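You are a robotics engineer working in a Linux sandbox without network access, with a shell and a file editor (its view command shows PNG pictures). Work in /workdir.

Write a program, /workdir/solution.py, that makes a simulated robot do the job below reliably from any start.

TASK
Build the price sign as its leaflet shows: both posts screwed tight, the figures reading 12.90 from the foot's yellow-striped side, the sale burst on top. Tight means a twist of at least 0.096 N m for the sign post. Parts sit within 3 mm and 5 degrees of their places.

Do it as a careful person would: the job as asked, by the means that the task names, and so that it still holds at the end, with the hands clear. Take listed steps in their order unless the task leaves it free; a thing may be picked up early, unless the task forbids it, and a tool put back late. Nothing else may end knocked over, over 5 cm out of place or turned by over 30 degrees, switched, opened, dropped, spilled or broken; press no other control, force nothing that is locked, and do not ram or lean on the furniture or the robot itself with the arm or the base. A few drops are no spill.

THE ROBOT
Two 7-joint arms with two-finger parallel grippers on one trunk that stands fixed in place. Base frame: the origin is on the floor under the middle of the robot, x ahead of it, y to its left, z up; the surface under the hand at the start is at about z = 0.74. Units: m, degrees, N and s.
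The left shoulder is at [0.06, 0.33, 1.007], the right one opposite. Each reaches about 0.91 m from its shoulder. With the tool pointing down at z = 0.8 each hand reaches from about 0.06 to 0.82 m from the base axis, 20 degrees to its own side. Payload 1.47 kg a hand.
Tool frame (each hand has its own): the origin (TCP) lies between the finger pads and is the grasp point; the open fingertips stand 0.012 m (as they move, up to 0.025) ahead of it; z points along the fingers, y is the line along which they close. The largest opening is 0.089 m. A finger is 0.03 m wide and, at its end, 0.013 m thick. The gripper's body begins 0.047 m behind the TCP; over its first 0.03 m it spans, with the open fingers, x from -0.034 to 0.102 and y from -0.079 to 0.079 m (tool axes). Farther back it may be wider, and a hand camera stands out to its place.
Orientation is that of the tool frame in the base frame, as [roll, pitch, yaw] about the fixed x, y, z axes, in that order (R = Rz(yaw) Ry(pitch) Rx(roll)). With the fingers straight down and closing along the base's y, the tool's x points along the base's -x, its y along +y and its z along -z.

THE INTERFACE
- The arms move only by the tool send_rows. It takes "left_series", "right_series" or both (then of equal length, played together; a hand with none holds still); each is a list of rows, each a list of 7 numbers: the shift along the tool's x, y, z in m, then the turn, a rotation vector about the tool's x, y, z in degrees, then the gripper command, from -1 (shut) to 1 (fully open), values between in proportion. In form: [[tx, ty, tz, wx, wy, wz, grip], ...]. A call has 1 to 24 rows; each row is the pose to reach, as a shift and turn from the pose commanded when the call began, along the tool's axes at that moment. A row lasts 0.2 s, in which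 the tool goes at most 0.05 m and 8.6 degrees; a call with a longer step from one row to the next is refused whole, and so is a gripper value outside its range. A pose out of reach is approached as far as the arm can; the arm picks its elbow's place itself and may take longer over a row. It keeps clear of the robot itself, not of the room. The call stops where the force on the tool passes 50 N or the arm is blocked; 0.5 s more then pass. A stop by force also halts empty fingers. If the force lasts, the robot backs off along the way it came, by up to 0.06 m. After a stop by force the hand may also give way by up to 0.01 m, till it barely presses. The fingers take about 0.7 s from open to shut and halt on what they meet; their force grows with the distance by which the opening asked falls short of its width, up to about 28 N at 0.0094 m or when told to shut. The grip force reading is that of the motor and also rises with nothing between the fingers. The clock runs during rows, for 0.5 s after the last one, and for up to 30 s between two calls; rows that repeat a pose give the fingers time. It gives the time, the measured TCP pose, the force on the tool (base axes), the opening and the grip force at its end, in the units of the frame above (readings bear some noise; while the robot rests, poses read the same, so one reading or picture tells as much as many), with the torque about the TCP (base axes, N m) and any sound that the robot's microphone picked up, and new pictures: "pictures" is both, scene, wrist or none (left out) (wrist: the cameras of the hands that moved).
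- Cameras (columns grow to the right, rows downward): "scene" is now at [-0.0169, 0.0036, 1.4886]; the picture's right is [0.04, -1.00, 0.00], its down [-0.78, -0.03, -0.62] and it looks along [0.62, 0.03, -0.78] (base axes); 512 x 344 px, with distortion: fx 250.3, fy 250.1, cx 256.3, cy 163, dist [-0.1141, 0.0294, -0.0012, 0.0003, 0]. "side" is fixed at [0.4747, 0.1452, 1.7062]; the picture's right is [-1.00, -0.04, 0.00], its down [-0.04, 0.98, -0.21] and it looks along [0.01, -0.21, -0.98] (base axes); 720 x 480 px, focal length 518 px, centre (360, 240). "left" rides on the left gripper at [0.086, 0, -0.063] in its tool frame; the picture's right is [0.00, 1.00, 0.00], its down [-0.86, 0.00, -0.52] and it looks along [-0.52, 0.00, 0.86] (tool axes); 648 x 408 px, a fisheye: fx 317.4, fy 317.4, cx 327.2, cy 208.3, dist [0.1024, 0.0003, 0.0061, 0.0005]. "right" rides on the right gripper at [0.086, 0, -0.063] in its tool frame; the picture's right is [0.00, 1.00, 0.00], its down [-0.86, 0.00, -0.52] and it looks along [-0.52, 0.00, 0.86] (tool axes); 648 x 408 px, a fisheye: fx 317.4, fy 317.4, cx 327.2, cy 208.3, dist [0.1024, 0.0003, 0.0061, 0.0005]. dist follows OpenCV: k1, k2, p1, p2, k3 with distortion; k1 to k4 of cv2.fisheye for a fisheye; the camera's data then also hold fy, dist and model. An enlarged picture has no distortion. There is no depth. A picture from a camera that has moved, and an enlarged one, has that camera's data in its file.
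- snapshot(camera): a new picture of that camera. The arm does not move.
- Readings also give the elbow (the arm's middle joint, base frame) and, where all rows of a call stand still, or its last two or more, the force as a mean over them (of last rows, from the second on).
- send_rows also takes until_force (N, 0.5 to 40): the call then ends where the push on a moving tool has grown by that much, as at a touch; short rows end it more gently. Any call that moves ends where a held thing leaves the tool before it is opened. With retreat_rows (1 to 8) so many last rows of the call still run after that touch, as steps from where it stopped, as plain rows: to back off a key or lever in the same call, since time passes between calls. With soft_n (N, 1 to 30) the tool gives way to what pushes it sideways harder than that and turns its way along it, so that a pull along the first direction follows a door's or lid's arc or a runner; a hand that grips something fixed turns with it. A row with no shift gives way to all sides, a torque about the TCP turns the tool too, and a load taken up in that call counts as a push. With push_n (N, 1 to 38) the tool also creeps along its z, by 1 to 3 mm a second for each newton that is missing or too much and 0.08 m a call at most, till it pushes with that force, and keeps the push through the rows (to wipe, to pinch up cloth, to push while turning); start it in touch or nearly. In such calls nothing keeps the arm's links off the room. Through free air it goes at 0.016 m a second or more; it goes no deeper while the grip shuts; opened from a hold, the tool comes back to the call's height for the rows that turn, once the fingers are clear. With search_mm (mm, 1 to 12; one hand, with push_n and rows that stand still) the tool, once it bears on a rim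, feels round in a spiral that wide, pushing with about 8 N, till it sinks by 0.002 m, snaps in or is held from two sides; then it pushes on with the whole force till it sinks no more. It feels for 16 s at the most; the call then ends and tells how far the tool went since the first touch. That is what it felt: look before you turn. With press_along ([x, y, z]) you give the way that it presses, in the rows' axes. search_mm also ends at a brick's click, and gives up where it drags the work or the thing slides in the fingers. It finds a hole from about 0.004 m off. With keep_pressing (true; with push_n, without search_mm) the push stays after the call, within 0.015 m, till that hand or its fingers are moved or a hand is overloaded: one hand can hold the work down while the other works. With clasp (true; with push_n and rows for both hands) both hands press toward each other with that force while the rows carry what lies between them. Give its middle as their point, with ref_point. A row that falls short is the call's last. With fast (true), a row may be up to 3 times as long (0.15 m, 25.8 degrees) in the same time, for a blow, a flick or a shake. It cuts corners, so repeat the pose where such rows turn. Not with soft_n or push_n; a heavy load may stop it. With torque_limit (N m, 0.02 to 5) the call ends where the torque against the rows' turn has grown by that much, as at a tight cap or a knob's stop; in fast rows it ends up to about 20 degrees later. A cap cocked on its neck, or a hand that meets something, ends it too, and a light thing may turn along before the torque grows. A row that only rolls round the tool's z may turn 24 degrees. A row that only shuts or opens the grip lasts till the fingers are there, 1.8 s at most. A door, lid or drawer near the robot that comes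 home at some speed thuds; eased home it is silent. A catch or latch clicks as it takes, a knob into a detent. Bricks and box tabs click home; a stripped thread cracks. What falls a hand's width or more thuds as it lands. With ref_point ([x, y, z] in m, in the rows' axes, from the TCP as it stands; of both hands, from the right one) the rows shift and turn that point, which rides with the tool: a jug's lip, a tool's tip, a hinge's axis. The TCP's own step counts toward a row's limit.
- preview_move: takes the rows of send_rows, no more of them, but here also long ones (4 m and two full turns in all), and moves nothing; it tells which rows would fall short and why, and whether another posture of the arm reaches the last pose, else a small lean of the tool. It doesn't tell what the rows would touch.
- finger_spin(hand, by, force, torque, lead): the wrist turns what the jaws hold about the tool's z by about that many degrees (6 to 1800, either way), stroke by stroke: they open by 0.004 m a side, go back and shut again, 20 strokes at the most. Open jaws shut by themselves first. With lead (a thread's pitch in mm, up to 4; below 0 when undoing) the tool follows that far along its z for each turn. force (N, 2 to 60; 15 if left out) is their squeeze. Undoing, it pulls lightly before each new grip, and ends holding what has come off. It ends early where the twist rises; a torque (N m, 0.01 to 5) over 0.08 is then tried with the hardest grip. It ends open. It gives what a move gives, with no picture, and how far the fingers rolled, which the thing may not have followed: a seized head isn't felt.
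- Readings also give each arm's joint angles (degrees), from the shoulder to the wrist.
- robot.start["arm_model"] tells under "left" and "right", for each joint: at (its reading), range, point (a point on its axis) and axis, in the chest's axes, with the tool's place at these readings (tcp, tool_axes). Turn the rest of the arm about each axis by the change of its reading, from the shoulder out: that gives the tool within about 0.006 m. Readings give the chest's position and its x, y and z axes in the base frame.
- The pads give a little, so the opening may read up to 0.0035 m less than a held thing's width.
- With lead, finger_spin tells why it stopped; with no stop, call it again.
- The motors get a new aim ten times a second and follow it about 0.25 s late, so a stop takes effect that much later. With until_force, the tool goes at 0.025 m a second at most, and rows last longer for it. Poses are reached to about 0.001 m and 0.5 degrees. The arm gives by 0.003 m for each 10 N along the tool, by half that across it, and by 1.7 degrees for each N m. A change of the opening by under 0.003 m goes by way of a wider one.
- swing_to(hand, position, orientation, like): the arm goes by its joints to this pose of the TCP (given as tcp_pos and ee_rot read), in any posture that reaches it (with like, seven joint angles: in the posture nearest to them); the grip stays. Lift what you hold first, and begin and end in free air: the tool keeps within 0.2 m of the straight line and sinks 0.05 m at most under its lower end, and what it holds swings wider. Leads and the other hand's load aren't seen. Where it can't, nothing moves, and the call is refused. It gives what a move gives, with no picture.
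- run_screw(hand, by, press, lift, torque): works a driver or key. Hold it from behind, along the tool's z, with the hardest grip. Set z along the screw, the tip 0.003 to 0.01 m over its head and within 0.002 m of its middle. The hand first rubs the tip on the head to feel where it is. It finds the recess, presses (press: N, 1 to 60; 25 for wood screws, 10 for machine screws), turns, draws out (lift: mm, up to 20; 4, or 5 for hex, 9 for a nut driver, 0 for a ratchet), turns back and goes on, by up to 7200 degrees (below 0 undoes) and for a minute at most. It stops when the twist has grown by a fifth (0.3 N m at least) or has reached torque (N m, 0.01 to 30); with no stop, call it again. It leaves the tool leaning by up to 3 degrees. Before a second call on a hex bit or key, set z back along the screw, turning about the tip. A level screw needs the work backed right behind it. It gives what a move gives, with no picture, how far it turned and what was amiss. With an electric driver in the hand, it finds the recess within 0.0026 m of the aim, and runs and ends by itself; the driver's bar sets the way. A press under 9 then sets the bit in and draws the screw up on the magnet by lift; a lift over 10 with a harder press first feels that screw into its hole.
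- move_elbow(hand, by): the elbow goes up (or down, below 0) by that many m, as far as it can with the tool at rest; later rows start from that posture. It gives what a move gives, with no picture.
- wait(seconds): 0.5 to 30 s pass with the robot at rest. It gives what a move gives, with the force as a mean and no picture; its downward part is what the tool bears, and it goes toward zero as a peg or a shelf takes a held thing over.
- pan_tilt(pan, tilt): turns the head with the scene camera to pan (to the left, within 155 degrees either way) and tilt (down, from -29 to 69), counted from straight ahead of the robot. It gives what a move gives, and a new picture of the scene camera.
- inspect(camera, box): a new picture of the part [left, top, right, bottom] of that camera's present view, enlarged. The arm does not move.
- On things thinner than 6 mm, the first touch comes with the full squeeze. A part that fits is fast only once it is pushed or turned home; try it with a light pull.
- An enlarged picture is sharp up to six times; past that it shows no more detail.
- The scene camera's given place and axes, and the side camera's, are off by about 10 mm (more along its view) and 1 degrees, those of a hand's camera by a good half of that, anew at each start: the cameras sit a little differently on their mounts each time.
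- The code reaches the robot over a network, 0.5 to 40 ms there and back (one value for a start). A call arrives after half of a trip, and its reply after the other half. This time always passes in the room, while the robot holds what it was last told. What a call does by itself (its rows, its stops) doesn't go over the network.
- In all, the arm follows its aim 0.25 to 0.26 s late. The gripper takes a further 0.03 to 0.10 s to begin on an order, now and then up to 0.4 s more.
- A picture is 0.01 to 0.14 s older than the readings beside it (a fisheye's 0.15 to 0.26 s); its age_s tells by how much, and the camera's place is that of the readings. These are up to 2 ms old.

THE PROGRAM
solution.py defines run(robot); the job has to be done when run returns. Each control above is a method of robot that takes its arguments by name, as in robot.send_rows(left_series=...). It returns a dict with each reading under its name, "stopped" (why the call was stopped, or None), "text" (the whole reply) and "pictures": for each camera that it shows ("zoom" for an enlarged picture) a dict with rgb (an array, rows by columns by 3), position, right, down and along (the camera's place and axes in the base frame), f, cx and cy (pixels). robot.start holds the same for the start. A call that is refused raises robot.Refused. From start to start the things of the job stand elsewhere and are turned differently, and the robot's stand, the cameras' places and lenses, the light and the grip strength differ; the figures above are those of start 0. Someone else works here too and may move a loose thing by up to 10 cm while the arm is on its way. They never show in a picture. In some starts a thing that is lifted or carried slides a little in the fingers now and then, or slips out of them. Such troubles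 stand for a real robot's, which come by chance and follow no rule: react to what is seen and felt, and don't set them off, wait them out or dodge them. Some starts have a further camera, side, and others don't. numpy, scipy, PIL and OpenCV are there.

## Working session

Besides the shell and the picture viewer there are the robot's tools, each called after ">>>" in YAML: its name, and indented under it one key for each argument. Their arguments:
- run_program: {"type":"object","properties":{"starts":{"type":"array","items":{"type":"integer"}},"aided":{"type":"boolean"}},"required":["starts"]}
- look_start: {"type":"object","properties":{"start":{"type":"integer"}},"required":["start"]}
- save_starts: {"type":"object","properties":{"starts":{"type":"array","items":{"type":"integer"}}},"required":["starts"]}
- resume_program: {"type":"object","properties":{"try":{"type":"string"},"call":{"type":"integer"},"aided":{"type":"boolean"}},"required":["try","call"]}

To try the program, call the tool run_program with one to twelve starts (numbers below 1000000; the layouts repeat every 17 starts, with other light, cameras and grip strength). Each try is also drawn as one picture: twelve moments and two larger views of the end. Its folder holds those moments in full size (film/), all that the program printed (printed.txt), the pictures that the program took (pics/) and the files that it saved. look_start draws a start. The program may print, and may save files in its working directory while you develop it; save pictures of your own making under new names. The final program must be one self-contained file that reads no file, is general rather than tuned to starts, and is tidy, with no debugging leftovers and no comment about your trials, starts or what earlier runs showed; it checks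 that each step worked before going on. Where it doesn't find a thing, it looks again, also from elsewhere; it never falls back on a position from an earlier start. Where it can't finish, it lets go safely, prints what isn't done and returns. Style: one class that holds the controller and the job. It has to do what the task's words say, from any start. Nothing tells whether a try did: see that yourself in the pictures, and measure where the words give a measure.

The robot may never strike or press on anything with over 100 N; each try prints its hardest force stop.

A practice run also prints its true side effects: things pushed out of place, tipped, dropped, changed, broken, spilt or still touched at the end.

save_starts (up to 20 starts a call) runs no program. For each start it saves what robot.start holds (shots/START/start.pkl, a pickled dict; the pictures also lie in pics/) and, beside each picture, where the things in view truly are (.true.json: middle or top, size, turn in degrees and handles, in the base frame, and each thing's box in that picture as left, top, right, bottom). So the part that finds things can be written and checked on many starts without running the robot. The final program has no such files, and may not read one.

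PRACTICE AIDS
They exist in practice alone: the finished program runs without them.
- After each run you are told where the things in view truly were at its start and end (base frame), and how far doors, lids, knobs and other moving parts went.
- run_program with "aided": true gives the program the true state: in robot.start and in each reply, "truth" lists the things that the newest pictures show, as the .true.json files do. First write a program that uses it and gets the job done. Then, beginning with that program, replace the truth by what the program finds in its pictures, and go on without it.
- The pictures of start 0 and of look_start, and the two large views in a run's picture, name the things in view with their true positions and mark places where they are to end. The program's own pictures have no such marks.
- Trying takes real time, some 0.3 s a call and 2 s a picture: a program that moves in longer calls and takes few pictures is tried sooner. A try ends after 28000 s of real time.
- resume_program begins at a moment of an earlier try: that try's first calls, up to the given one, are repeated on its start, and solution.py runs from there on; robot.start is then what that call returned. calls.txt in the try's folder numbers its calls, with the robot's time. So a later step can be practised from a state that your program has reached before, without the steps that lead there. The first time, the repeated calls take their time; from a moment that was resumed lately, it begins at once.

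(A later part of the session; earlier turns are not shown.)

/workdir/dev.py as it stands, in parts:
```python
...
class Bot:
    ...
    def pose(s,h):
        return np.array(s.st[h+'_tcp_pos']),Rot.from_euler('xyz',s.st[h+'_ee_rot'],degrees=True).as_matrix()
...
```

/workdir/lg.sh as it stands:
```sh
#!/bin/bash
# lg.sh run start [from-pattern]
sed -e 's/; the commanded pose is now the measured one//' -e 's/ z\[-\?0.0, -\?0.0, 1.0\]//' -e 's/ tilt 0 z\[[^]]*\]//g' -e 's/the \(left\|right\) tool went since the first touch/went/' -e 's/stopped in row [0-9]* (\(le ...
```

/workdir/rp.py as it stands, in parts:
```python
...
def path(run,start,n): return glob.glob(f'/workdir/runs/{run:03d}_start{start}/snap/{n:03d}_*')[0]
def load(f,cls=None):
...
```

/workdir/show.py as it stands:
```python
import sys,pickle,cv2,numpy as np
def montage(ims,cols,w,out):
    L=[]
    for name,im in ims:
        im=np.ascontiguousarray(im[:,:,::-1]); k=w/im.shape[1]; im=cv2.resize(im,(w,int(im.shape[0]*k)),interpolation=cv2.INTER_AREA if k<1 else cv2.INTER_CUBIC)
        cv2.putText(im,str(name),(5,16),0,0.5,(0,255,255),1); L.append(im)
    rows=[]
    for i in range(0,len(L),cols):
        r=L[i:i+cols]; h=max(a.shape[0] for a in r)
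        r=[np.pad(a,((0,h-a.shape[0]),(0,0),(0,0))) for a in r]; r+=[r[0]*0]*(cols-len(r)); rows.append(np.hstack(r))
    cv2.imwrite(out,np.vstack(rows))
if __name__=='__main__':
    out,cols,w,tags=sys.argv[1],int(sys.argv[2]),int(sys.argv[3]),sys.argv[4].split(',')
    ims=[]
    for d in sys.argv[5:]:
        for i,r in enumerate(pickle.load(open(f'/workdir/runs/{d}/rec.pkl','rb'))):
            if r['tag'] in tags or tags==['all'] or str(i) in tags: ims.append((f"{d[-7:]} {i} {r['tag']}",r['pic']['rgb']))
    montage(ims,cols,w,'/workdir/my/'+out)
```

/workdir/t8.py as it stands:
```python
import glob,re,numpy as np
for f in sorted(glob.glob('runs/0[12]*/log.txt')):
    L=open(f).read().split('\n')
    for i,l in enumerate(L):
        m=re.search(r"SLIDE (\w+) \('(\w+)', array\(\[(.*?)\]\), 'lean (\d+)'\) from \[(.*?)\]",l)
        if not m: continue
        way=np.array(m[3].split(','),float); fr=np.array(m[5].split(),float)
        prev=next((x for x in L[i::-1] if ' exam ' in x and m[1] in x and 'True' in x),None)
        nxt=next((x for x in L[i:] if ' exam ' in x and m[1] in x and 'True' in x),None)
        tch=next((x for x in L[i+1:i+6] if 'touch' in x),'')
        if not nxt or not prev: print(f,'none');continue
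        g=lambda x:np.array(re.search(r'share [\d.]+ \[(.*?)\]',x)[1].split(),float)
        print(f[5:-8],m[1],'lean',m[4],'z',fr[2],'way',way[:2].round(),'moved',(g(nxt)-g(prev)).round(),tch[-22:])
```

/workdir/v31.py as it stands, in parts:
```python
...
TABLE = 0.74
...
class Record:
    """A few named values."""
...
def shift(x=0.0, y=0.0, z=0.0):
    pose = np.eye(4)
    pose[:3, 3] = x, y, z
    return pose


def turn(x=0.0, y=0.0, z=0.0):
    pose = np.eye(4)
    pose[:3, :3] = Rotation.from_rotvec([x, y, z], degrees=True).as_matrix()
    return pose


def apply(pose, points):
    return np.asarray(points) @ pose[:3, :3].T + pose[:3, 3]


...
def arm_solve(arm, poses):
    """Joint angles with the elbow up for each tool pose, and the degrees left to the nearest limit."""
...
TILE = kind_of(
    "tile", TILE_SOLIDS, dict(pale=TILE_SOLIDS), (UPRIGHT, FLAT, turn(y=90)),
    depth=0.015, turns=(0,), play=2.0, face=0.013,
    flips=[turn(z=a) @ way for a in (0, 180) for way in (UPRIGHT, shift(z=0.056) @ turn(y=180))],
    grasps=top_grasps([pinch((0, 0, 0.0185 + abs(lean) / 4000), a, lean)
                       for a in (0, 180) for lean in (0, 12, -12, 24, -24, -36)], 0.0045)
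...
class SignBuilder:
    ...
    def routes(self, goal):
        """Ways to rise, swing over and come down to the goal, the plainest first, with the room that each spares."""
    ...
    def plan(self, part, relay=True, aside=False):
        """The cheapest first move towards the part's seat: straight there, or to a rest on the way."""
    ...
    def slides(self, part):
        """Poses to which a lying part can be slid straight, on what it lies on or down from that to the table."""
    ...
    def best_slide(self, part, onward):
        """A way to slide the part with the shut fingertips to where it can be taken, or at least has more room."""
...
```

View /workdir/my/a.png

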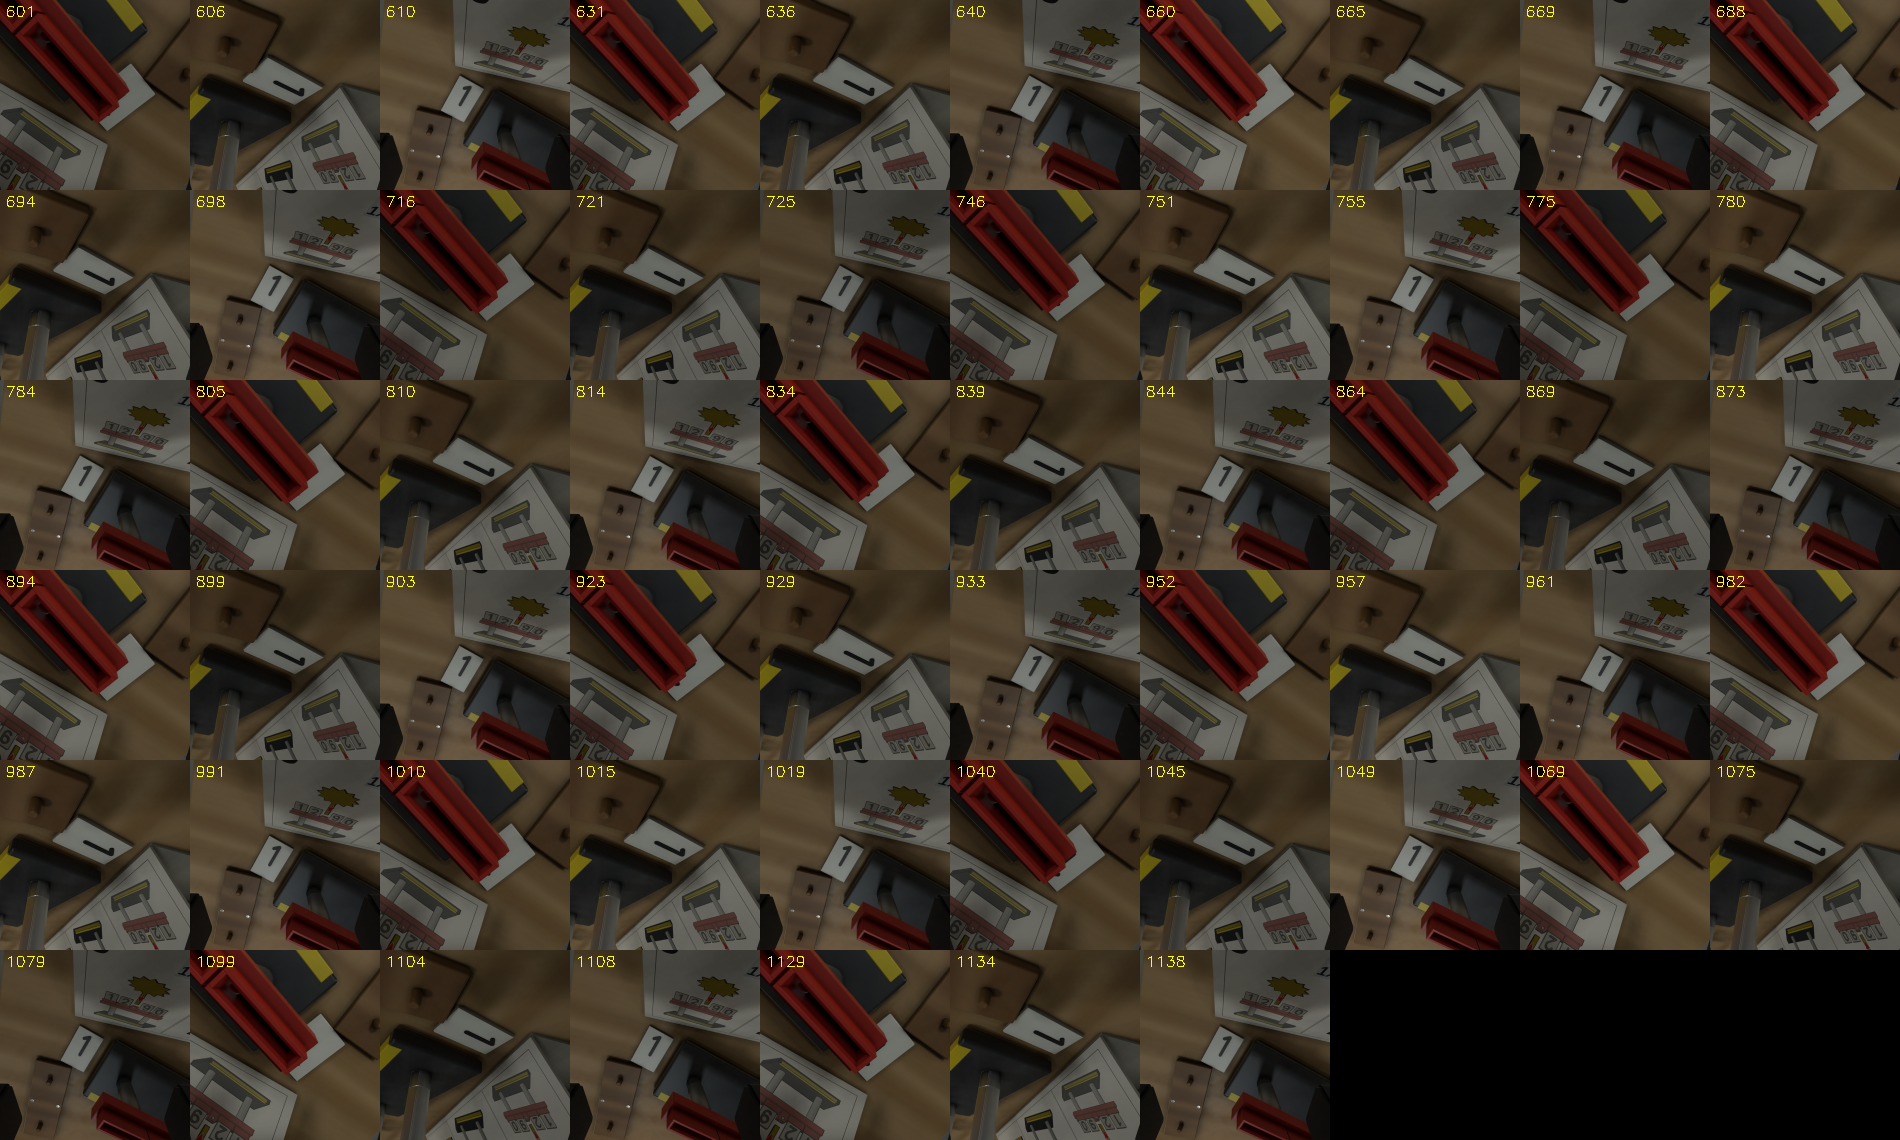

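```bash
cd /workdir; for s in 88 92; do echo == $s; ./lg.sh 30 $s 200 | awk '/DROP burst/{p=1} p' | grep -v "route (\|likely burst \[\]" | sed -e 's/^[0-9]* c[0-9]* \[[0-9]*\] //' | cut -c1-170 | head -12; done; for s in 87 96; do echo == $s;  ./lg.sh 30 $s 200 | grep -v "route (\|touch\|conf .* None" | sed -e 's/^[0-9]* c[0-9]* \[[0-9]*\] //' | cut -c1-170 | tail -9; done; echo == 95; ./lg.sh 30 95 200 | grep "SLIDE\|DROP\|MISHAP\|PLACED\|TAKE" | sed -e 's/^[0-9]* c[0-9]* \[[0-9]*\] //' -e 's/\(\.[0-9]\)[0-9]*/\1/g' | cut -c1-130 | awk '/DROP/{p=1} p' | head -70
```

```text
== 88
DROP burst [659.9 55. 918. ] yaw -79.2 z[-0.02, 0.15, 0.99]
! send_rows ['heard: thud']
MISHAP the burst slipped out of the fingers
likely burst [(0.5, [699, -42, 758]), (0.49, [706, 20, 758])]
exam 63 burst l False 3 share 0.03 [ 689. -106.1 758. ] yaw 170.7 z[0.0, 1.0, 0.0] | err [ 38.5 -63.5 -25. ] 52.7 tilt 71 z[0.709, 0.857] <<<<<
exam 64 burst l False 3 share 0.03 [712.8 84.1 758. ] yaw -6.0 z[0.0, 1.0, 0.0] | err [ 45. -1. -25.] 56.0 tilt 71 z[0.709, 0.857] <<<<<
exam 65 burst l False 3 share 0.04 [662.9 54.1 740.4] yaw -80.6 z[-0.01, 0.2, 0.98] | err [-32. -5.5 20.7] -18.6 tilt 71 z[0.709, 0.857] <<<<<
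likely burst [(0.45, [734, -46, 742]), (0.37, [563, 20, 804])]
exam 66 burst l False 3 share 0.02 [ 744.8 -110.1 742. ] yaw -170.4 z[0.0, 1.0, 0.0] | err [ 73. -67.5 -41. ] 71.6 tilt 71 z[0.709, 0.857] <<<<<
exam 67 burst l False 3 share 0.04 [563.5 20. 740. ] yaw -37.6 | err [-76.6 -60.3 21.5] 24.4 tilt 71 z[0.709, 0.857] <<<<<
likely burst [(0.38, [711, 16, 742])]
exam 68 burst l False 3 share 0.05 [774.9 25.1 742. ] yaw -81.9 z[0.0, 1.0, 0.0] | err [ 50. -5. -41.] -19.9 tilt 71 z[0.709, 0.857] <<<<<
== 92
DROP burst [659.7 82.5 916.8] yaw 122.6 z[0.0, 0.02, 1.0]
MISHAP the burst slipped out of the fingers
exam 58 burst l False 3 share 0.04 [658.3 83.3 740.2] yaw 124.0 z[-0.01, 0.04, 1.0] | err [-7.5 25.5 13.6] 34.0 tilt 63 z[0.715, 0.868] <<<<<
likely burst [(0.42, [674, 92, 820])]
exam 59 burst l False 3 share 0.08 [673.5 92. 756. ] yaw 132.7 | err [-7.9 12.1 29.5] 42.7 tilt 63 z[0.715, 0.868] <<<<<
likely burst [(0.47, [649, 135, 820]), (0.36, [717, 59, 742])]
exam 60 burst l False 3 share 0.08 [649. 134.5 756. ] yaw -81.9 | err [-32.2 -23.7 29.5] 8.1 tilt 63 z[0.715, 0.868] <<<<<
exam 61 burst l False 3 share 0.00 [777.8 81.9 742. ] yaw -69.2 z[0.0, 1.0, 0.0] | err [ 40.5 -47. -49. ] 20.8 tilt 63 z[0.715, 0.868] <<<<<
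likely burst [(0.56, [641, 162, 820])]
exam 62 burst l False 3 share 0.03 [641. 161.5 756. ] yaw 101.1 | err [61.4 24.6 29.5] 11.1 tilt 63 z[0.715, 0.868] <<<<<
END ['burst']
== 87
exam 37 tile2 l False 3 share 0.11 [592.4 167.2 814.9] yaw -129.1 z[0.17, -0.0, -0.99] | err [-3.3 9.6 4.3] -179.1 tilt 23 z[0.757, 0.81] <<<<<
likely tile2 [(0.54, [621, 415, 774]), (0.47, [333, 274, 768])]
exam 38 tile2 l False 3 share 0.00 [601.2 395.2 774. ] yaw 45.0 z[-1.0, 0.0, 0.0] | err [ 41. 248. -9.] -5.0 tilt 23 z[0.757, 0.81] <<<<<
exam 39 tile2 l False 3 share 0.00 [333.5 273.5 740. ] yaw 37.5 | err [-130.7 234.6 -15. ] -12.5 tilt 23 z[0.757, 0.81] <<<<<
exam 40 tile2 l False 3 share 0.12 [592.4 167.2 814.9] yaw -129.1 z[0.17, -0.0, -0.99] | err [-3.3 9.6 4.3] -179.1 tilt 23 z[0.757, 0.81] <<<<<
likely tile2 [(0.51, [628, 133, 774]), (0.43, [684, 97, 774])]
exam 41 tile2 l True 3 share 0.54 [583.3 165.4 796.4] yaw 131.4 z[0.27, 0.03, -0.96] | err [ 4.3 -2.2 -13.5] 81.4 tilt 23 z[0.757, 0.81] <<<<<
SLIDE tile2 None from [578.8 171.7 769.5]
END ['tile2', 'tile9', 'tile0', 'burst']
== 96
exam 33 tile2 l True 3 share 0.84 [533.2 -55.9 765. ] yaw -46.6 z[0.91, 0.01, 0.41] | err [-0. 1. 0.3] -1.6 tilt 66 z[0.749, 0.804]
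TAKE tile2 left cost 2.3 final firm lean 24
! REFUSED swing_to it found no way there; nothing moved
! REFUSED swing_to it found no way there; nothing moved
UNREACHED left [649.2 82.8 934.3] yaw 110.6 z[-0.41, 0.0, -0.91] [ 64.6 16.2 -18.7 123.3 102.8 1.9 -98.8] [ 34.2 25.5 -20. 95.2 36.1 50.9 106.8]
MISHAP the left hand did not get there
! REFUSED swing_to it found no way there; nothing moved
exam 34 foot l True 2 share 0.91 [639.9 104.9 740. ] yaw 110.4 | err [-0.1 0.2 0.5] 0.4
END ['tile2', 'tile9', 'tile0', 'burst']
== 95
DROP post [633. 45.7 819.1] yaw 168.6
MISHAP the post slipped out of the fingers
TAKE post left cost -0.0 final firm lean 0
PLACED post
TAKE rail right cost 0.2 final firm lean 12
PLACED rail
TAKE tile1 left cost 0.0 final firm lean 0
PLACED tile1
TAKE tile2 right cost 0.0 final firm lean 0
DROP tile2 [595.3 37.5 906.6] yaw -21.7
MISHAP the tile slipped out of the fingers
PLACED rail
PLACED tile1
SLIDE tile2 BEHIND ('left', array([-60.1, -60.1, -0. ]), 'lean 65') from [581.8 57.4 758.3]
MISHAP the left hand did not get there
PLACED rail
PLACED tile1
SLIDE tile2 BEHIND ('right', array([-60.1, -60.1, -0. ]), 'lean 65') from [581. 57.2 758.3]
MISHAP the right hand did not get there
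PLACED rail
PLACED tile1
SLIDE tile2 BEHIND ('left', array([-12.5, -21.7, 0. ]), 'lean 35') from [580.9 57.4 758.3]
TAKE tile2 right cost 31.9 rest [520.2 -20.2 742.2] yaw -135.0 z[0.0, -1.0, 0.0] side lean 120
MISHAP the right hand did not get there
TAKE rail left cost 0.7 final firm lean 24
PLACED rail
TAKE tile1 left cost 0.0 final firm lean 0
MISHAP the tile is not in its place
PLACED rail
TAKE tile1 left cost 32.1 rest [380.2 140.2 742.2] yaw -45.0 z[0.0, -1.0, 0.0] side lean 130
MISHAP the fingers missed the tile
PLACED rail
TAKE tile1 left cost 31.8 rest [380.2 140.2 742.2] yaw 135.0 z[0.0, 1.0, 0.0] side lean 130
MISHAP the fingers missed the tile
PLACED rail
TAKE tile1 right cost 33.3 rest [387. 72.8 742.2] yaw 75.0 z[0.0, -1.0, 0.0] side lean 120
MISHAP the fingers missed the tile
PLACED rail
TAKE tile1 left cost 33.0 rest [380.2 140.2 742.2] yaw -45.0 z[0.0, -1.0, 0.0] side lean 120
MISHAP the fingers missed the tile
PLACED rail
TAKE tile1 right cost 33.0 rest [559.8 -79.8 742.2] yaw 45.0 z[0.0, -1.0, 0.0] side lean 140
MISHAP the fingers missed the tile
PLACED rail
TAKE tile1 right cost 32.8 rest [559.8 -79.8 742.2] yaw 45.0 z[0.0, -1.0, 0.0] side lean 120
MISHAP the fingers missed the tile
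PLACED rail
TAKE tile1 left cost 33.5 rest [380.2 140.2 742.2] yaw 135.0 z[0.0, 1.0, 0.0] side lean 140
MISHAP the fingers missed the tile
PLACED rail
TAKE tile1 left cost 33.6 rest [380.2 140.2 742.2] yaw -45.0 z[0.0, -1.0, 0.0] side lean 140
MISHAP the fingers missed the tile
PLACED rail
TAKE tile1 right cost 34.4 rest [539.8 -59.8 742.2] yaw 45.0 z[0.0, -1.0, 0.0] side lean 140
MISHAP the fingers missed the tile
PLACED rail
TAKE tile1 left cost 33.7 rest [380.2 140.2 742.2] yaw -45.0 z[0.0, -1.0, 0.0] side lean 120
MISHAP the fingers missed the tile
PLACED rail
TAKE tile1 right cost 34.2 rest [387. 72.8 742.2] yaw 75.0 z[0.0, -1.0, 0.0] side lean 120
MISHAP the fingers missed the tile
PLACED rail
TAKE tile1 left cost 34.9 rest [380.2 140.2 742.2] yaw 135.0 z[0.0, 1.0, 0.0] side lean 130
MISHAP the fingers missed the tile
PLACED rail
TAKE tile1 left cost 34.9 rest [380.2 140.2 742.2] yaw -45.0 z[0.0, -1.0, 0.0] side lean 130
MISHAP the fingers missed the tile
PLACED rail
TAKE tile1 left cost 35.2 rest [380.2 140.2 742.2] yaw 135.0 z[0.0, 1.0, 0.0] side lean 140
MISHAP the fingers missed the tile
```

```bash
cd /workdir; sed -i 's#runs/0\[12\]\*/log.txt#runs/0[123]*/log.txt#; s#SLIDE (\\w+) \\(#SLIDE (\\w+) +(?:BEHIND )?\\(#; s#print(f\[5:-8\],m\[1\],#print(f[5:-8],m[1],"B" if "BEHIND" in l else "top",#' t8.py; python t8.py | awk '$7<746' | cut -c1-120 | tail -45
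```

```text
021_start2 tile1 top lean 0 z 742.3 way [ 8. 29.] moved [ 7. 19.  0.]    touch 7.6 above aim
021_start8 tile1 top lean 0 z 742.3 way [-32.  32.] moved [-16.  17.   0.]    touch 7.8 above aim
030_start92 tile9 B lean 65 z 742.3 way [-113.  -65.] moved [-85. -37.   0.]    touch 3.7 above aim
```

```bash
cd /workdir; ./lg.sh 30 96 220 | awk '/DROP tile/{p=1} p' | grep -v "touch\|conf .* None" | sed -e 's/^[0-9]* c[0-9]* \[[0-9]*\] //' | cut -c1-200 | head -60
```

```text
(no output)
```

```bash
cd /workdir; ./lg.sh 30 95 220 | awk '/DROP tile/{p=1} p' | grep -v "conf .* None\|PLACED\|exam .* foot\|exam .* rail . True" | sed -e 's/^[0-9]* c[0-9]* \[[0-9]*\] //' | cut -c1-180 | grep -v "route (0, 1, 0\|route (0, 1, 0.0\|route (0.04" | head -90
```

```text
DROP tile2 [595.3 37.5 906.6] yaw -21.7
! send_rows ['heard: thud']
MISHAP the tile slipped out of the fingers
likely tile2 [(0.76, [596, 58, 742]), (0.51, [643, 332, 774])]
exam 28 tile2 r True 3 share 0.61 [559.5 39.1 758.3] yaw -49.3 z[0.0, -1.0, -0.0] | err [-0.3 0.4 -0.7] -0.3 tilt 90 z[0.757, 0.762]
exam 31 tile1 r True 2 share 0.90 [544.1 92.9 842. ] yaw -27.3 | err [ 0.1 0. -0. ] -0.3
exam 32 tile2 l True 2 share 0.71 [560.5 39.2 758.3] yaw -49.3 z[-0.0, -1.0, -0.0] | err [ 0.8 0.4 -0.7] -0.3 tilt 90 z[0.757, 0.762]
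SLIDE tile2 BEHIND ('left', array([-60.1, -60.1, -0. ]), 'lean 65') from [581.8 57.4 758.3]
route None
UNREACHED left [584. 40.4 799.1] yaw 60.0 z[0.91, 0.0, -0.42] [ 48.2 1. -24. 127.6 5.7 40.2 160.2] [ 62.3 57.8 -20. 77.7 -44.6 77.8 130.3]
MISHAP the left hand did not get there
touch 19.3 above aim
UNREACHED left [628.7 44.1 871.7] yaw -40.0 z[0.02, 0.0, -1.0] [ 39.9 36.4 -19. 77.2 12.4 67.7 -20.3] [ 41.2 38.4 -20. 81.1 14.2 61.9 -21.4]
touch 18.9 above aim
UNREACHED left [632.2 50.1 871.7] yaw -20.0 z[0.02, 0.0, -1.0] [ 39.7 36.2 -19.3 77.8 12.2 67. -0.7] [ 40.6 38.5 -20. 81. 13.8 61.9 -1.7]
exam 35 tile1 l True 2 share 0.95 [544.2 93. 842. ] yaw -27.4 | err [ 0.1 -0. 0. ] -0.4
exam 36 tile2 l True 2 share 0.68 [559.7 39.1 758.3] yaw -49.6 z[0.0, -1.0, -0.0] | err [ 0. 0.2 -0.7] -0.6 tilt 90 z[0.757, 0.762]
SLIDE tile2 BEHIND ('right', array([-60.1, -60.1, -0. ]), 'lean 65') from [581. 57.2 758.3]
route None
UNREACHED right [583.3 40.3 799.1] yaw 60.0 z[0.91, 0.0, -0.42] [ 34.6 -63.4 -19.9 139.2 -18.3 102.1 -98.5] [ 47.1 36.2 -20. 115.6 135.2 47.5 -147.4]
MISHAP the right hand did not get there
touch 10.3 above aim
UNREACHED right [632.1 49.7 871.7] yaw -20.0 z[0.02, 0.0, -1.0] [ 42.5 50.4 -17.5 53.4 12.9 77.1 48.4] [ 44.6 51.6 -20. 58.4 15.5 71.6 47. ]
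touch 19.8 above aim
UNREACHED right [628.6 43.6 871.7] yaw -40.0 z[0.02, 0.0, -1.0] [ 43.9 49.5 -20.1 55.6 14.7 77. 67. ] [ 44.8 50.1 -20. 61. 15. 70.9 66.8]
exam 39 tile1 r True 2 share 0.90 [543.9 92.8 842. ] yaw -27.0 | err [-0.5 0.8 -0. ] 0.0
exam 40 tile2 l True 2 share 0.66 [559.7 39.1 758.3] yaw -49.3 z[-0.0, -1.0, -0.0] | err [-0.1 0.4 -0.7] -0.3 tilt 90 z[0.757, 0.762]
SLIDE tile2 BEHIND ('left', array([-12.5, -21.7, 0. ]), 'lean 35') from [580.9 57.4 758.3]
touch 4.6 above aim
route (0.15, 1, 0.04, 20)
exam 41 tile2 l True 3 share 0.61 [554.1 28.9 758.3] yaw -48.1 z[-0.0, -1.0, -0.0] | err [-0.1 0.7 -0.7] -0.1 tilt 90 z[0.757, 0.762]
TAKE tile2 right cost 31.9 rest [520.2 -20.2 742.2] yaw -135.0 z[0.0, -1.0, 0.0] side lean 120
touch 82.6 above aim
UNREACHED right [554.7 29.5 836.5] yaw -138.1 z[-0.5, 0.0, -0.87] [ 57.2 11.2 -21.1 123. 20.2 17.7 157.7] [ 58.6 26.3 -20. 117.9 50.5 10.7 133.2]
MISHAP the right hand did not get there
exam 43 rail r False 3 share 0.03 [613.3 56.9 827. ] yaw -27.0 | err [10.4 33.2 29.5] 27.0 tilt 40 z[0.74, 0.893] <<<<<
likely rail [(0.6, [649, 28, 751]), (0.55, [625, 39, 776])]
exam 44 rail r False 3 share 0.01 [629.5 27.2 750.8] yaw 90.8 z[0.0, 1.0, 0.0] | err [ 60. -4.5 -66.2] -35.2 tilt 40 z[0.74, 0.893] <<<<<
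exam 46 tile1 r False 3 share 0.01 [543.2 92.6 842. ] yaw -27.0 | err [-19. 20.2 -9. ] 25.0 tilt 45 z[0.847, 0.91] <<<<<
likely tile1 [(0.51, [682, 74, 742]), (0.51, [643, 332, 774])]
exam 47 tile1 r True 3 share 0.47 [658.3 28.2 785.5] yaw -81.6 z[-0.92, 0.11, -0.36] | err [ 95.8 -14.4 -103.7] -29.6 tilt 45 z[0.847, 0.91] <<<<<
TAKE rail left cost 0.7 final firm lean 24
gauge 51 rail True share 0.92 [-0.4 0. -1.2] [ 0. 0.7 -0. ] | err [-0.8 -0.5 -1.7] 0.0 tilt 1 z[0.869, 0.911]
touch 23.3 above aim
lower rail True off [ 0. -0.1 -1.7]
exam 53 tile1 l True 3 share 0.68 [541.7 92.4 841.7] yaw -29.1 z[0.05, 0.11, 0.99] | err [-9. -2.2 -0.5] -3.1 tilt 64 z[0.842, 0.899] <<<<<
TAKE tile1 left cost 0.0 final firm lean 0
gauge 56 tile1 False share 0.32 [0. 0. 0.] [0. 0. 0.] | err [-8.8 -0.6 0.2] 0.0 tilt 67 z[0.887, 0.943] <<<<<
touch 27.5 above aim
touch 27.3 above aim
lower tile1 True off [1.1 0.4 2.3]
exam 57 tile1 l True 3 share 0.62 [535. 95.4 882.4] yaw 153.6 z[-0.48, 0.01, -0.88] | err [ -2.8 1.7 -13.2] -179.4 tilt 61 z[0.842, 0.9] <<<<<
MISHAP the tile is not in its place
exam 60 tile1 l True 3 share 0.58 [534.9 95.7 882.2] yaw 154.0 z[-0.48, -0.01, -0.88] | err [ -3.1 1.4 -13.3] -179.0 tilt 61 z[0.842, 0.9] <<<<<
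TAKE tile1 left cost 32.1 rest [380.2 140.2 742.2] yaw -45.0 z[0.0, -1.0, 0.0] side lean 130
touch 0.9 above aim
MISHAP the fingers missed the tile
exam 63 tile1 l True 2 share 0.64 [534.7 95.6 881.7] yaw 152.7 z[-0.49, 0.06, -0.87] | err [ -2.2 4.1 -13.7] 179.7 tilt 60 z[0.842, 0.901] <<<<<
TAKE tile1 left cost 31.8 rest [380.2 140.2 742.2] yaw 135.0 z[0.0, 1.0, 0.0] side lean 130
MISHAP the fingers missed the tile
exam 66 tile1 l True 3 share 0.56 [533.8 92.3 882. ] yaw 154.1 z[-0.45, 0.01, -0.9] | err [ -2.9 2.1 -13. ] 179.1 tilt 63 z[0.842, 0.899] <<<<<
TAKE tile1 right cost 33.3 rest [387. 72.8 742.2] yaw 75.0 z[0.0, -1.0, 0.0] side lean 120
MISHAP the fingers missed the tile
touch 19.3 above aim
UNREACHED right [594.6 61.1 871.7] yaw 160.0 z[0.02, 0.0, -1.0] [ 45.9 44.3 -17.1 63.5 13.3 74.8 -130.2] [ 48.2 46.1 -20. 67.7 16.2 69.4 -132. ]
exam 69 tile1 l True 2 share 0.67 [534.5 94.7 881.9] yaw 153.7 z[-0.44, 0.05, -0.89] | err [ -2.7 3.5 -13.2] 179.7 tilt 64 z[0.842, 0.899] <<<<<
TAKE tile1 left cost 33.0 rest [380.2 140.2 742.2] yaw -45.0 z[0.0, -1.0, 0.0] side lean 120
MISHAP the fingers missed the tile
exam 72 tile1 r True 3 share 0.58 [537. 99.1 882.3] yaw 154.4 z[-0.44, -0.04, -0.9] | err [ -3.4 1.6 -12.8] -174.6 tilt 64 z[0.842, 0.899] <<<<<
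TAKE tile1 right cost 33.0 rest [559.8 -79.8 742.2] yaw 45.0 z[0.0, -1.0, 0.0] side lean 140
route (0.09, 1, 0, 15)
touch 4.2 above aim
MISHAP the fingers missed the tile
exam 75 tile1 r True 3 share 0.61 [537.7 96.8 882.1] yaw 152.5 z[-0.48, 0.01, -0.88] | err [ -2.3 1.8 -13.5] 179.5 tilt 61 z[0.842, 0.9] <<<<<
TAKE tile1 right cost 32.8 rest [559.8 -79.8 742.2] yaw 45.0 z[0.0, -1.0, 0.0] side lean 120
touch 0.4 above aim
MISHAP the fingers missed the tile
touch 18.5 above aim
UNREACHED right [617.9 53.4 873.4] yaw 140.0 z[0.23, 0.0, -0.97] [ 35.9 54.4 -13.9 45.2 23.5 86.9 -115.2] [ 39.6 55.4 -20. 50.9 28.7 82. -118.6]
exam 78 tile1 l True 2 share 0.66 [536.5 98.6 882.3] yaw 151.7 z[-0.44, 0.02, -0.9] | err [ -3.4 3.2 -12.8] -178.3 tilt 64 z[0.842, 0.899] <<<<<
TAKE tile1 left cost 33.5 rest [380.2 140.2 742.2] yaw 135.0 z[0.0, 1.0, 0.0] side lean 140
MISHAP the fingers missed the tile
touch 19.0 above aim
UNREACHED left [618.7 53.9 873.4] yaw 140.0 z[0.23, 0.0, -0.97] [ 36.9 49.5 -19.6 53. 11.2 92.4 161.6] [ 38.3 49.8 -20. 59.4 11.5 85.5 161.2]
exam 81 tile1 l True 3 share 0.57 [536.4 97.4 882.4] yaw 151.9 z[-0.45, -0.0, -0.89] | err [ -2.5 1.5 -12.7] 178.9 tilt 63 z[0.842, 0.899] <<<<<
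TAKE tile1 left cost 33.6 rest [380.2 140.2 742.2] yaw -45.0 z[0.0, -1.0, 0.0] side lean 140
MISHAP the fingers missed the tile
exam 84 tile1 l True 2 share 0.68 [538.1 98.5 881.9] yaw 150.9 z[-0.47, 0.03, -0.88] | err [ -2.1 2.9 -13.9] 178.9 tilt 62 z[0.842, 0.9] <<<<<
TAKE tile1 right cost 34.4 rest [539.8 -59.8 742.2] yaw 45.0 z[0.0, -1.0, 0.0] side lean 140
MISHAP the fingers missed the tile
```

```bash
cd /workdir; python rp.py a.png 6 320 30:88:63,65 30:92:58,59 30:87:41 30:95:60 30:96:33; ./lg.sh 30 96 220 | tail -60 | grep -v "conf .* None" | sed -e 's/^[0-9]* c[0-9]* \[[0-9]*\] //' | cut -c1-170 | grep -v "route (0" | head -40
```

```text
exam 21 rail l True 2 share 0.95 [640.4 105.4 827. ] yaw 110.7 | err [ 0.5 0.4 -0.5] -0.3
PLACED rail
exam 22 tile1 l True 2 share 0.79 [518.7 -41.7 748. ] yaw -45.0 z[0.0, 0.01, 1.0] | err [ 0.3 0.6 -0. ] -0.0
TAKE tile1 left cost 0.1 final firm lean 0
gauge 25 tile1 True share 0.44 [ -0.1 -0. -16.3] [-0. -0. 0.] | err [ 3.1 1.8 17.5] -0.4 tilt 4 z[0.851, 0.91] <<<<<
touch 13.4 above aim
lower tile1 False off [ 0.3 -0.1 31.4]
gauge 28 tile1 True share 0.75 [-0.1 -0. 0. ] [-0. 0. 0.] | err [2.6 0.6 0.2] -0.4 tilt 3 z[0.886, 0.944] <<<<<
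touch 26.5 above aim
lower tile1 True off [ 1. -0.5 1.5]
exam 29 tile1 l True 2 share 0.93 [668.7 32.2 842. ] yaw 110.8 z[0.0, -0.01, 1.0] | err [0.2 0.4 0. ] -0.2
PLACED tile1
exam 30 tile2 r True 2 share 0.92 [ 660.5 -184.3 748. ] yaw -45.0 z[0.0, -0.01, 1.0] | err [-0.1 -0.4 -0. ] -0.0
TAKE tile2 right cost 2.1 final firm lean 24
route None
UNREACHED right [655.8 63.7 934.3] yaw 110.8 z[0.41, 0.0, -0.91] [ 37.2 31.2 -19.7 102.2 -18.6 40.2 79.9] [ 32.8 58.2 -20. 38.9 41.1 85.3 -92.6]
MISHAP the right hand did not get there
! REFUSED swing_to it found no way there; nothing moved
exam 31 foot r True 2 share 0.96 [640.9 105.1 740. ] yaw 110.6 | err [-0.2 -0.8 0.5] 0.6
gauge 32 tile2 True share 0.55 [ 0. -0. -16.8] [-0. -0. 0.] | err [ -1.6 0.4 -10.5] -0.2 tilt 3 z[0.787, 0.844] <<<<<
touch 28.2 above aim
touch 28.2 above aim
lower tile2 True off [-0.3 -0.1 3.2]
exam 33 tile2 l True 3 share 0.84 [533.2 -55.9 765. ] yaw -46.6 z[0.91, 0.01, 0.41] | err [-0. 1. 0.3] -1.6 tilt 66 z[0.749, 0.804]
TAKE tile2 left cost 2.3 final firm lean 24
! REFUSED swing_to it found no way there; nothing moved
! REFUSED swing_to it found no way there; nothing moved
UNREACHED left [649.2 82.8 934.3] yaw 110.6 z[-0.41, 0.0, -0.91] [ 64.6 16.2 -18.7 123.3 102.8 1.9 -98.8] [ 34.2 25.5 -20. 95.2 36.1 50.9 106.8]
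MISHAP the left hand did not get there
! REFUSED swing_to it found no way there; nothing moved
exam 34 foot l True 2 share 0.91 [639.9 104.9 740. ] yaw 110.4 | err [-0.1 0.2 0.5] 0.4
touch 137.6 above aim
END ['tile2', 'tile9', 'tile0', 'burst']
```

View /workdir/my/a.png

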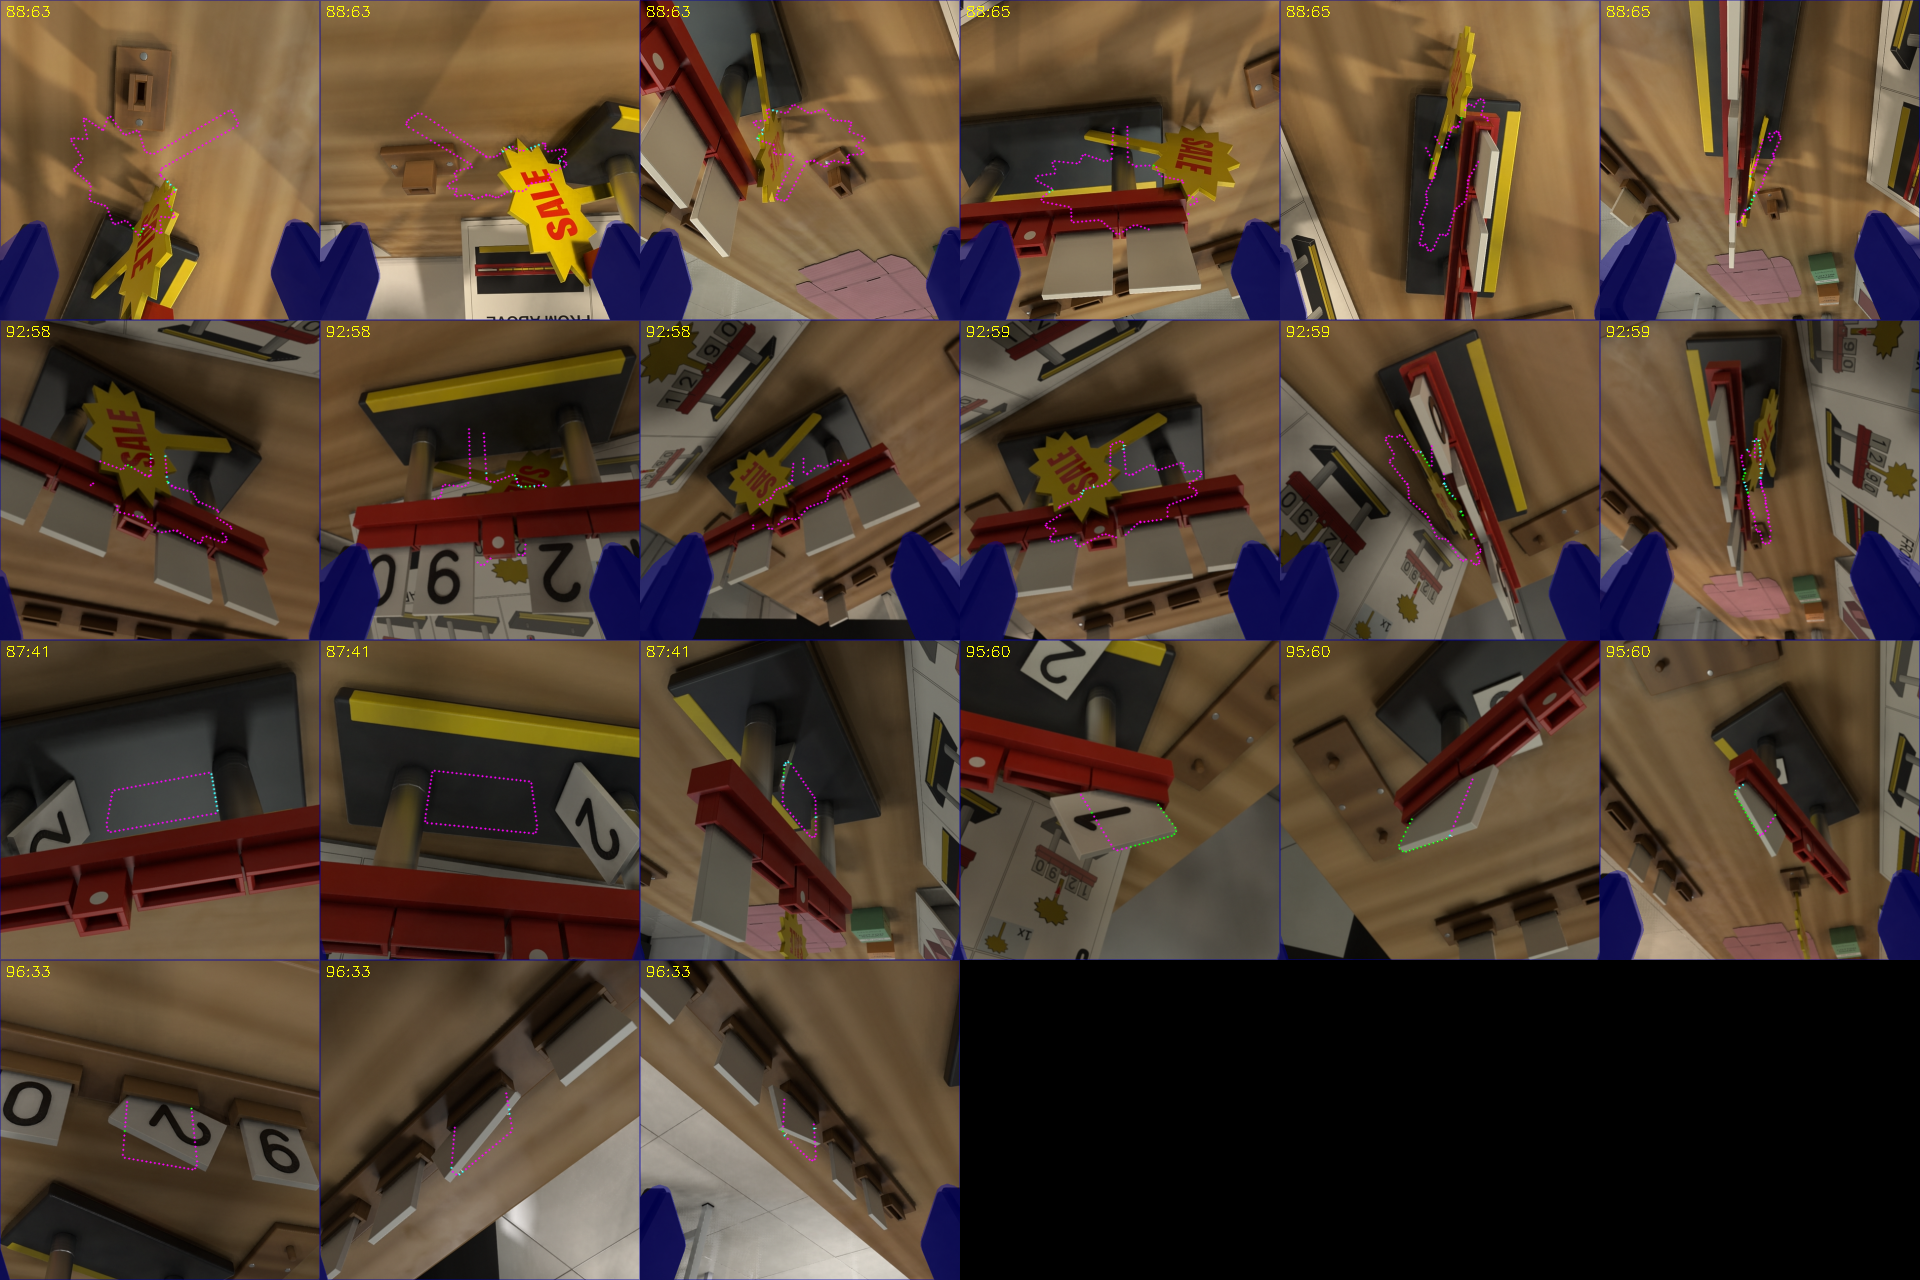

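```bash
cd /workdir; grep -h "! send_rows" runs/0[23]*/log.txt | grep -v "thud\|stopped in row" | sed -e 's/.*send_rows//' -e 's/[-0-9.]\{3,\}/N/g' | cut -c1-260 | sort | uniq -c | sort -rn | head -20; cat > t11.py <<'EOF'
from feas import *
j,t,vs=load(path(32,1010,22),J)
# tile 1 fallen beside the foot's end
t.pose=shift(.588,.211,TABLE)@turn(z=-59)@TILE.attitudes[1]
m=j.plan(t); print('plan',m.cost)
s=j.best_slide(t,m.onward); print(s and (s.hand,s.way*1000,s.behind,pz(s.press),np.degrees(np.arccos(-s.press[2,2]))))
print([ (apply(p,TILE.middle)*1000).round() for p in j.slides(t)])
j,t,vs=load(path(30,96,30),J)
m=j.plan(t); print(m.hand,m.cost)
j.hand=m.hand; j.load=Record(part=t,grasp=m.grasp.pose,width=.0045,opening=.02,firm=True,misfits=0); j.opening[j.hand]=0
start=shift(z=.045)@t.pose@m.grasp.pose; goal=shift(z=.045)@m.goal@m.grasp.pose
a=arm_solve(j.arms[j.hand],start[None])[0][0]
j.now[j.hand+'_tcp_pos']=start[:3,3]; j.now[j.hand+'_ee_rot']=Rotation.from_matrix(start[:3,:3]).as_euler('xyz',degrees=True); j.now[j.hand+'_joint angles']=a
for r in j.routes(goal): print(r.first.rise,len(r.swings),r.last.rise,round(r.spare*1000,1))
EOF
python t11.py
```

```text
    496  ['stops so far: 3, the hardest at 50 N']
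    285  ['stops so far: 1, the hardest at 50 N']
     39  ['hardest press of base, trunk or arm so far: 57 N']
     31  ['stops so far: 2, the hardest at 50 N']
     18  ['hardest press of base, trunk or arm so far: 37 N']
      7  ['the left tool went since the first touch: [N, N, N]']
      1  ['the right tool went since the first touch: [N, N, N]']
      1  ['hardest press of base, trunk or arm so far: 50 N']
plan inf
('left', array([24.148, -6.47 ,  0.   ]), True, '[543.1 222.5 771.1] yaw 0.0 z[0.57, 0.0, -0.82]', np.float64(34.999999999999986))
[array([603., 211., 742.]), array([584., 225., 742.]), array([580., 224., 742.]), array([573., 237., 742.]), array([602., 207., 742.])]
right 2.089233660341495
0 1 0 -9.7
0.04 1 0 -9.3
0.09 1 0 -6.3
0.15 1 0 -6.3
0 2 0 -6.3
0.04 2 0 -6.3
0.09 2 0 -6.3
0.15 2 0 -6.1
```

```bash
cd /workdir; grep -rhi "sank\|two sides\|snap\(ped\|s\) in\|gave up\|felt \|no hole" runs/*/log.txt runs/*/printed.txt 2>/dev/null | sed -e 's/^[0-9]* c[0-9]* \[[0-9]*\] //' -e 's/[-0-9.]\{2,\}/N/g' | cut -c1-300 | sort | uniq -c | sort -rn | head -20; grep -h -B3 -A2 "went since" runs/0[12]*/log.txt | cut -c1-260 | head -40
```

```text
     44   ! send_rows ['the left tool went since the first touch: [N, N, N]', 'stopped in row 2 (left hand): it sank and bears again, or is held from two sides; the commanded pose is now the measured one']
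     21 N   ! send_rows ['the left tool went since the first touch: [N, N, N]', 'stopped in row 2 (left hand): it sank and bears again, or is held from two sides; the commanded pose is now the measured one']
     13   ! send_rows ['the right tool went since the first touch: [N, N, N]', 'stopped in row 2 (right hand): it sank and bears again, or is held from two sides; the commanded pose is now the measured one']
      2 N   ! send_rows ['the right tool went since the first touch: [N, N, N]', 'stopped in row 2 (right hand): it sank and bears again, or is held from two sides; the commanded pose is now the measured one']
      1 STOPPED send_rows stopped in row 2 (left hand): it sank and bears again, or is held from two sides; the commanded pose is now the measured one
      1  t N [N, N, N] [N, N, N] F [N, N, N] M [N, N, N] w N N j7 N ['the left tool went since the first touch: [N, N, N]', 'stopped in row 2 (left hand): it sank and bears again, or is held from two sides; the commanded pose is now the measured one']
248 hover rail [0.521, 0.072, 0.872] 167.0 0 [0.852, 0.891] off [-0.1 -1.9  0.9] 0 
254   ! send_rows ["stopped in row 10 (right hand): the force on the tool changed by as much as was asked; the commanded pose now lies on the row's line, as far along as the tool got"]
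254 touch 10.2 r [0.5207, 0.0702, 0.8868] [179.9, 0.2, 167.7] F [0.2, -0.2, -0.9] M [-0.04, 0.01, 0.01] w 0.0118 28.1
256   ! send_rows ['the right tool went since the first touch: [-0.0005, -0.0002, -0.0103]', 'stopped in row 2 (right hand): it sank and bears again, or is held from two sides; the commanded pose is now the measured one']
256 searched -0.3 r [0.5201, 0.0703, 0.8763] [179.9, -0.1, 167.7] F [-1.1, -2.0, 2.12] M [0.0, 0.0, -0.02] w 0.0118 28.1
258 pushed 8 -0.3 r [0.5202, 0.0703, 0.8763] [179.9, -0.1, 167.7] F [-2.6, -2.49, 6.47] M [-0.12, 0.07, 0.01] w 0.0118 28.2
--
146 hover post [0.663, 0.113, 0.822] 172.0 0 [0.781, 0.864] off [-1.1 -0.7 -0.4] 0 
151   ! send_rows ["stopped in row 10 (left hand): the force on the tool changed by as much as was asked; the commanded pose now lies on the row's line, as far along as the tool got"]
151 touch 12.0 l [0.6643, 0.1129, 0.8363] [-179.8, -0.5, -128.6] F [0.1, -0.6, 0.1] M [0.03, 0.0, 0.02] w 0.02 27.9
162   ! send_rows ['the left tool went since the first touch: [-0.0007, -0.0008, -0.0003]', 'stopped in row 2 (left hand): it sank and bears again, or is held from two sides; the commanded pose is now the measured one']
162 searched 3.6 l [0.6616, 0.1123, 0.8279] [179.9, -0.3, -128.0] F [-0.61, -0.67, 4.51] M [-0.01, 0.0, -0.02] w 0.02 27.9
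163 put post [0.662, 0.112, 0.802] 171.0 0 [0.761, 0.844] off [-1.5 -0.2 -0.1] -1 
--
259 hover rail [0.615, 0.15, 0.872] -38.0 0 [0.852, 0.891] off [-1.   0.1  0.2] 0 
264   ! send_rows ["stopped in row 9 (left hand): the force on the tool changed by as much as was asked; the commanded pose now lies on the row's line, as far along as the tool got"]
264 touch 11.7 l [0.6146, 0.1503, 0.8818] [-179.5, -0.2, -38.1] F [0.4, -0.6, 0.4] M [-0.07, -0.02, -0.03] w 0.0118 28.1
267   ! send_rows ['the left tool went since the first touch: [0.0005, -0.0006, -0.0114]', 'stopped in row 2 (left hand): it sank and bears again, or is held from two sides; the commanded pose is now the measured one']
267 searched 0.1 l [0.6151, 0.1497, 0.8702] [-179.9, -0.2, -38.2] F [-0.75, -1.09, 2.26] M [-0.02, -0.02, 0.0] w 0.0118 27.8
269 pushed 8 0.1 l [0.6152, 0.1497, 0.8702] [-179.9, -0.2, -38.2] F [-3.5, 0.51, 6.6] M [-0.01, 0.15, -0.02] w 0.0118 27.4
--
406 hover one [0.553, 0.198, 0.896] -38.0 0 [0.868, 0.924] off [0.1 0.1 0.1] 0 
411   ! send_rows ["stopped in row 8 (left hand): the force on the tool changed by as much as was asked; the commanded pose now lies on the row's line, as far along as the tool got"]
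411 touch 15.1 l [0.5548, 0.2, 0.9087] [-179.8, -0.2, -38.0] F [-0.5, -0.3, 0.3] M [0.0, 0.0, 0.01] w 0.005 26.5
415   ! send_rows ['the left tool went since the first touch: [-0.0011, -0.0007, -0.0149]', 'stopped in row 2 (left hand): it sank and bears again, or is held from two sides; the commanded pose is now the measured one']
415 searched 0.0 l [0.5542, 0.1991, 0.8936] [179.2, -0.1, -38.4] F [-0.96, -0.06, 3.32] M [0.03, 0.0, 0.0] w 0.005 26.3
416 pushed 8 -0.1 l [0.5546, 0.199, 0.8935] [179.2, -0.1, -38.4] F [-3.24, 0.81, 7.0] M [0.02, 0.12, -0.02] w 0.005 26.2
--
142 hover post [0.633, 0.04, 0.822] 146.0 0 [0.781, 0.864] off [-1.1  0.5 -0.6] 0 
144   ! send_rows ["stopped in row 9 (left hand): the force on the tool changed by as much as was asked; the commanded pose now lies on the row's line, as far along as the tool got"]
144 touch 10.8 l [0.6325, 0.0405, 0.8361] [-179.7, -0.2, -154.4] F [-0.2, 0.9, -1.4] M [0.02, 0.03, 0.0] w 0.02 23.7
162   ! send_rows ['the left tool went since the first touch: [-0.0037, -0.0017, -0.0009]']
162 searched 3.1 l [0.6285, 0.0389, 0.8284] [179.8, -1.1, -154.4] F [-0.87, -0.24, 4.62] M [-0.05, 0.21, 0.02] w 0.0198 23.5
163 put post [0.628, 0.039, 0.802] 144.0 0 [0.761, 0.844] off [-0.7  0.4  0.4] -2 
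--
105 hover post [0.595, 0.121, 0.822] -158.0 0 [0.78, 0.863] off [0.2 0.1 0.5] 0 
110   ! send_rows ["stopped in row 9 (left hand): the force on the tool changed by as much as was asked; the commanded pose now lies on the row's line, as far along as the tool got"]
110 touch 11.8 l [0.5958, 0.1204, 0.8374] [179.6, 0.3, -127.4] F [-0.8, 0.0, 0.3] M [-0.01, -0.01, 0.03] w 0.02 25.4
116   ! send_rows ['the left tool went since the first touch: [-0.0001, 0.0025, -0.0081]', 'stopped in row 2 (left hand): it sank and bears again, or is held from two sides; the commanded pose is now the measured one']
116 searched 4.0 l [0.596, 0.1228, 0.8296] [-180.0, -0.3, -127.6] F [-0.73, -0.51, 4.59] M [-0.05, -0.02, -0.02] w 0.02 24.8
```

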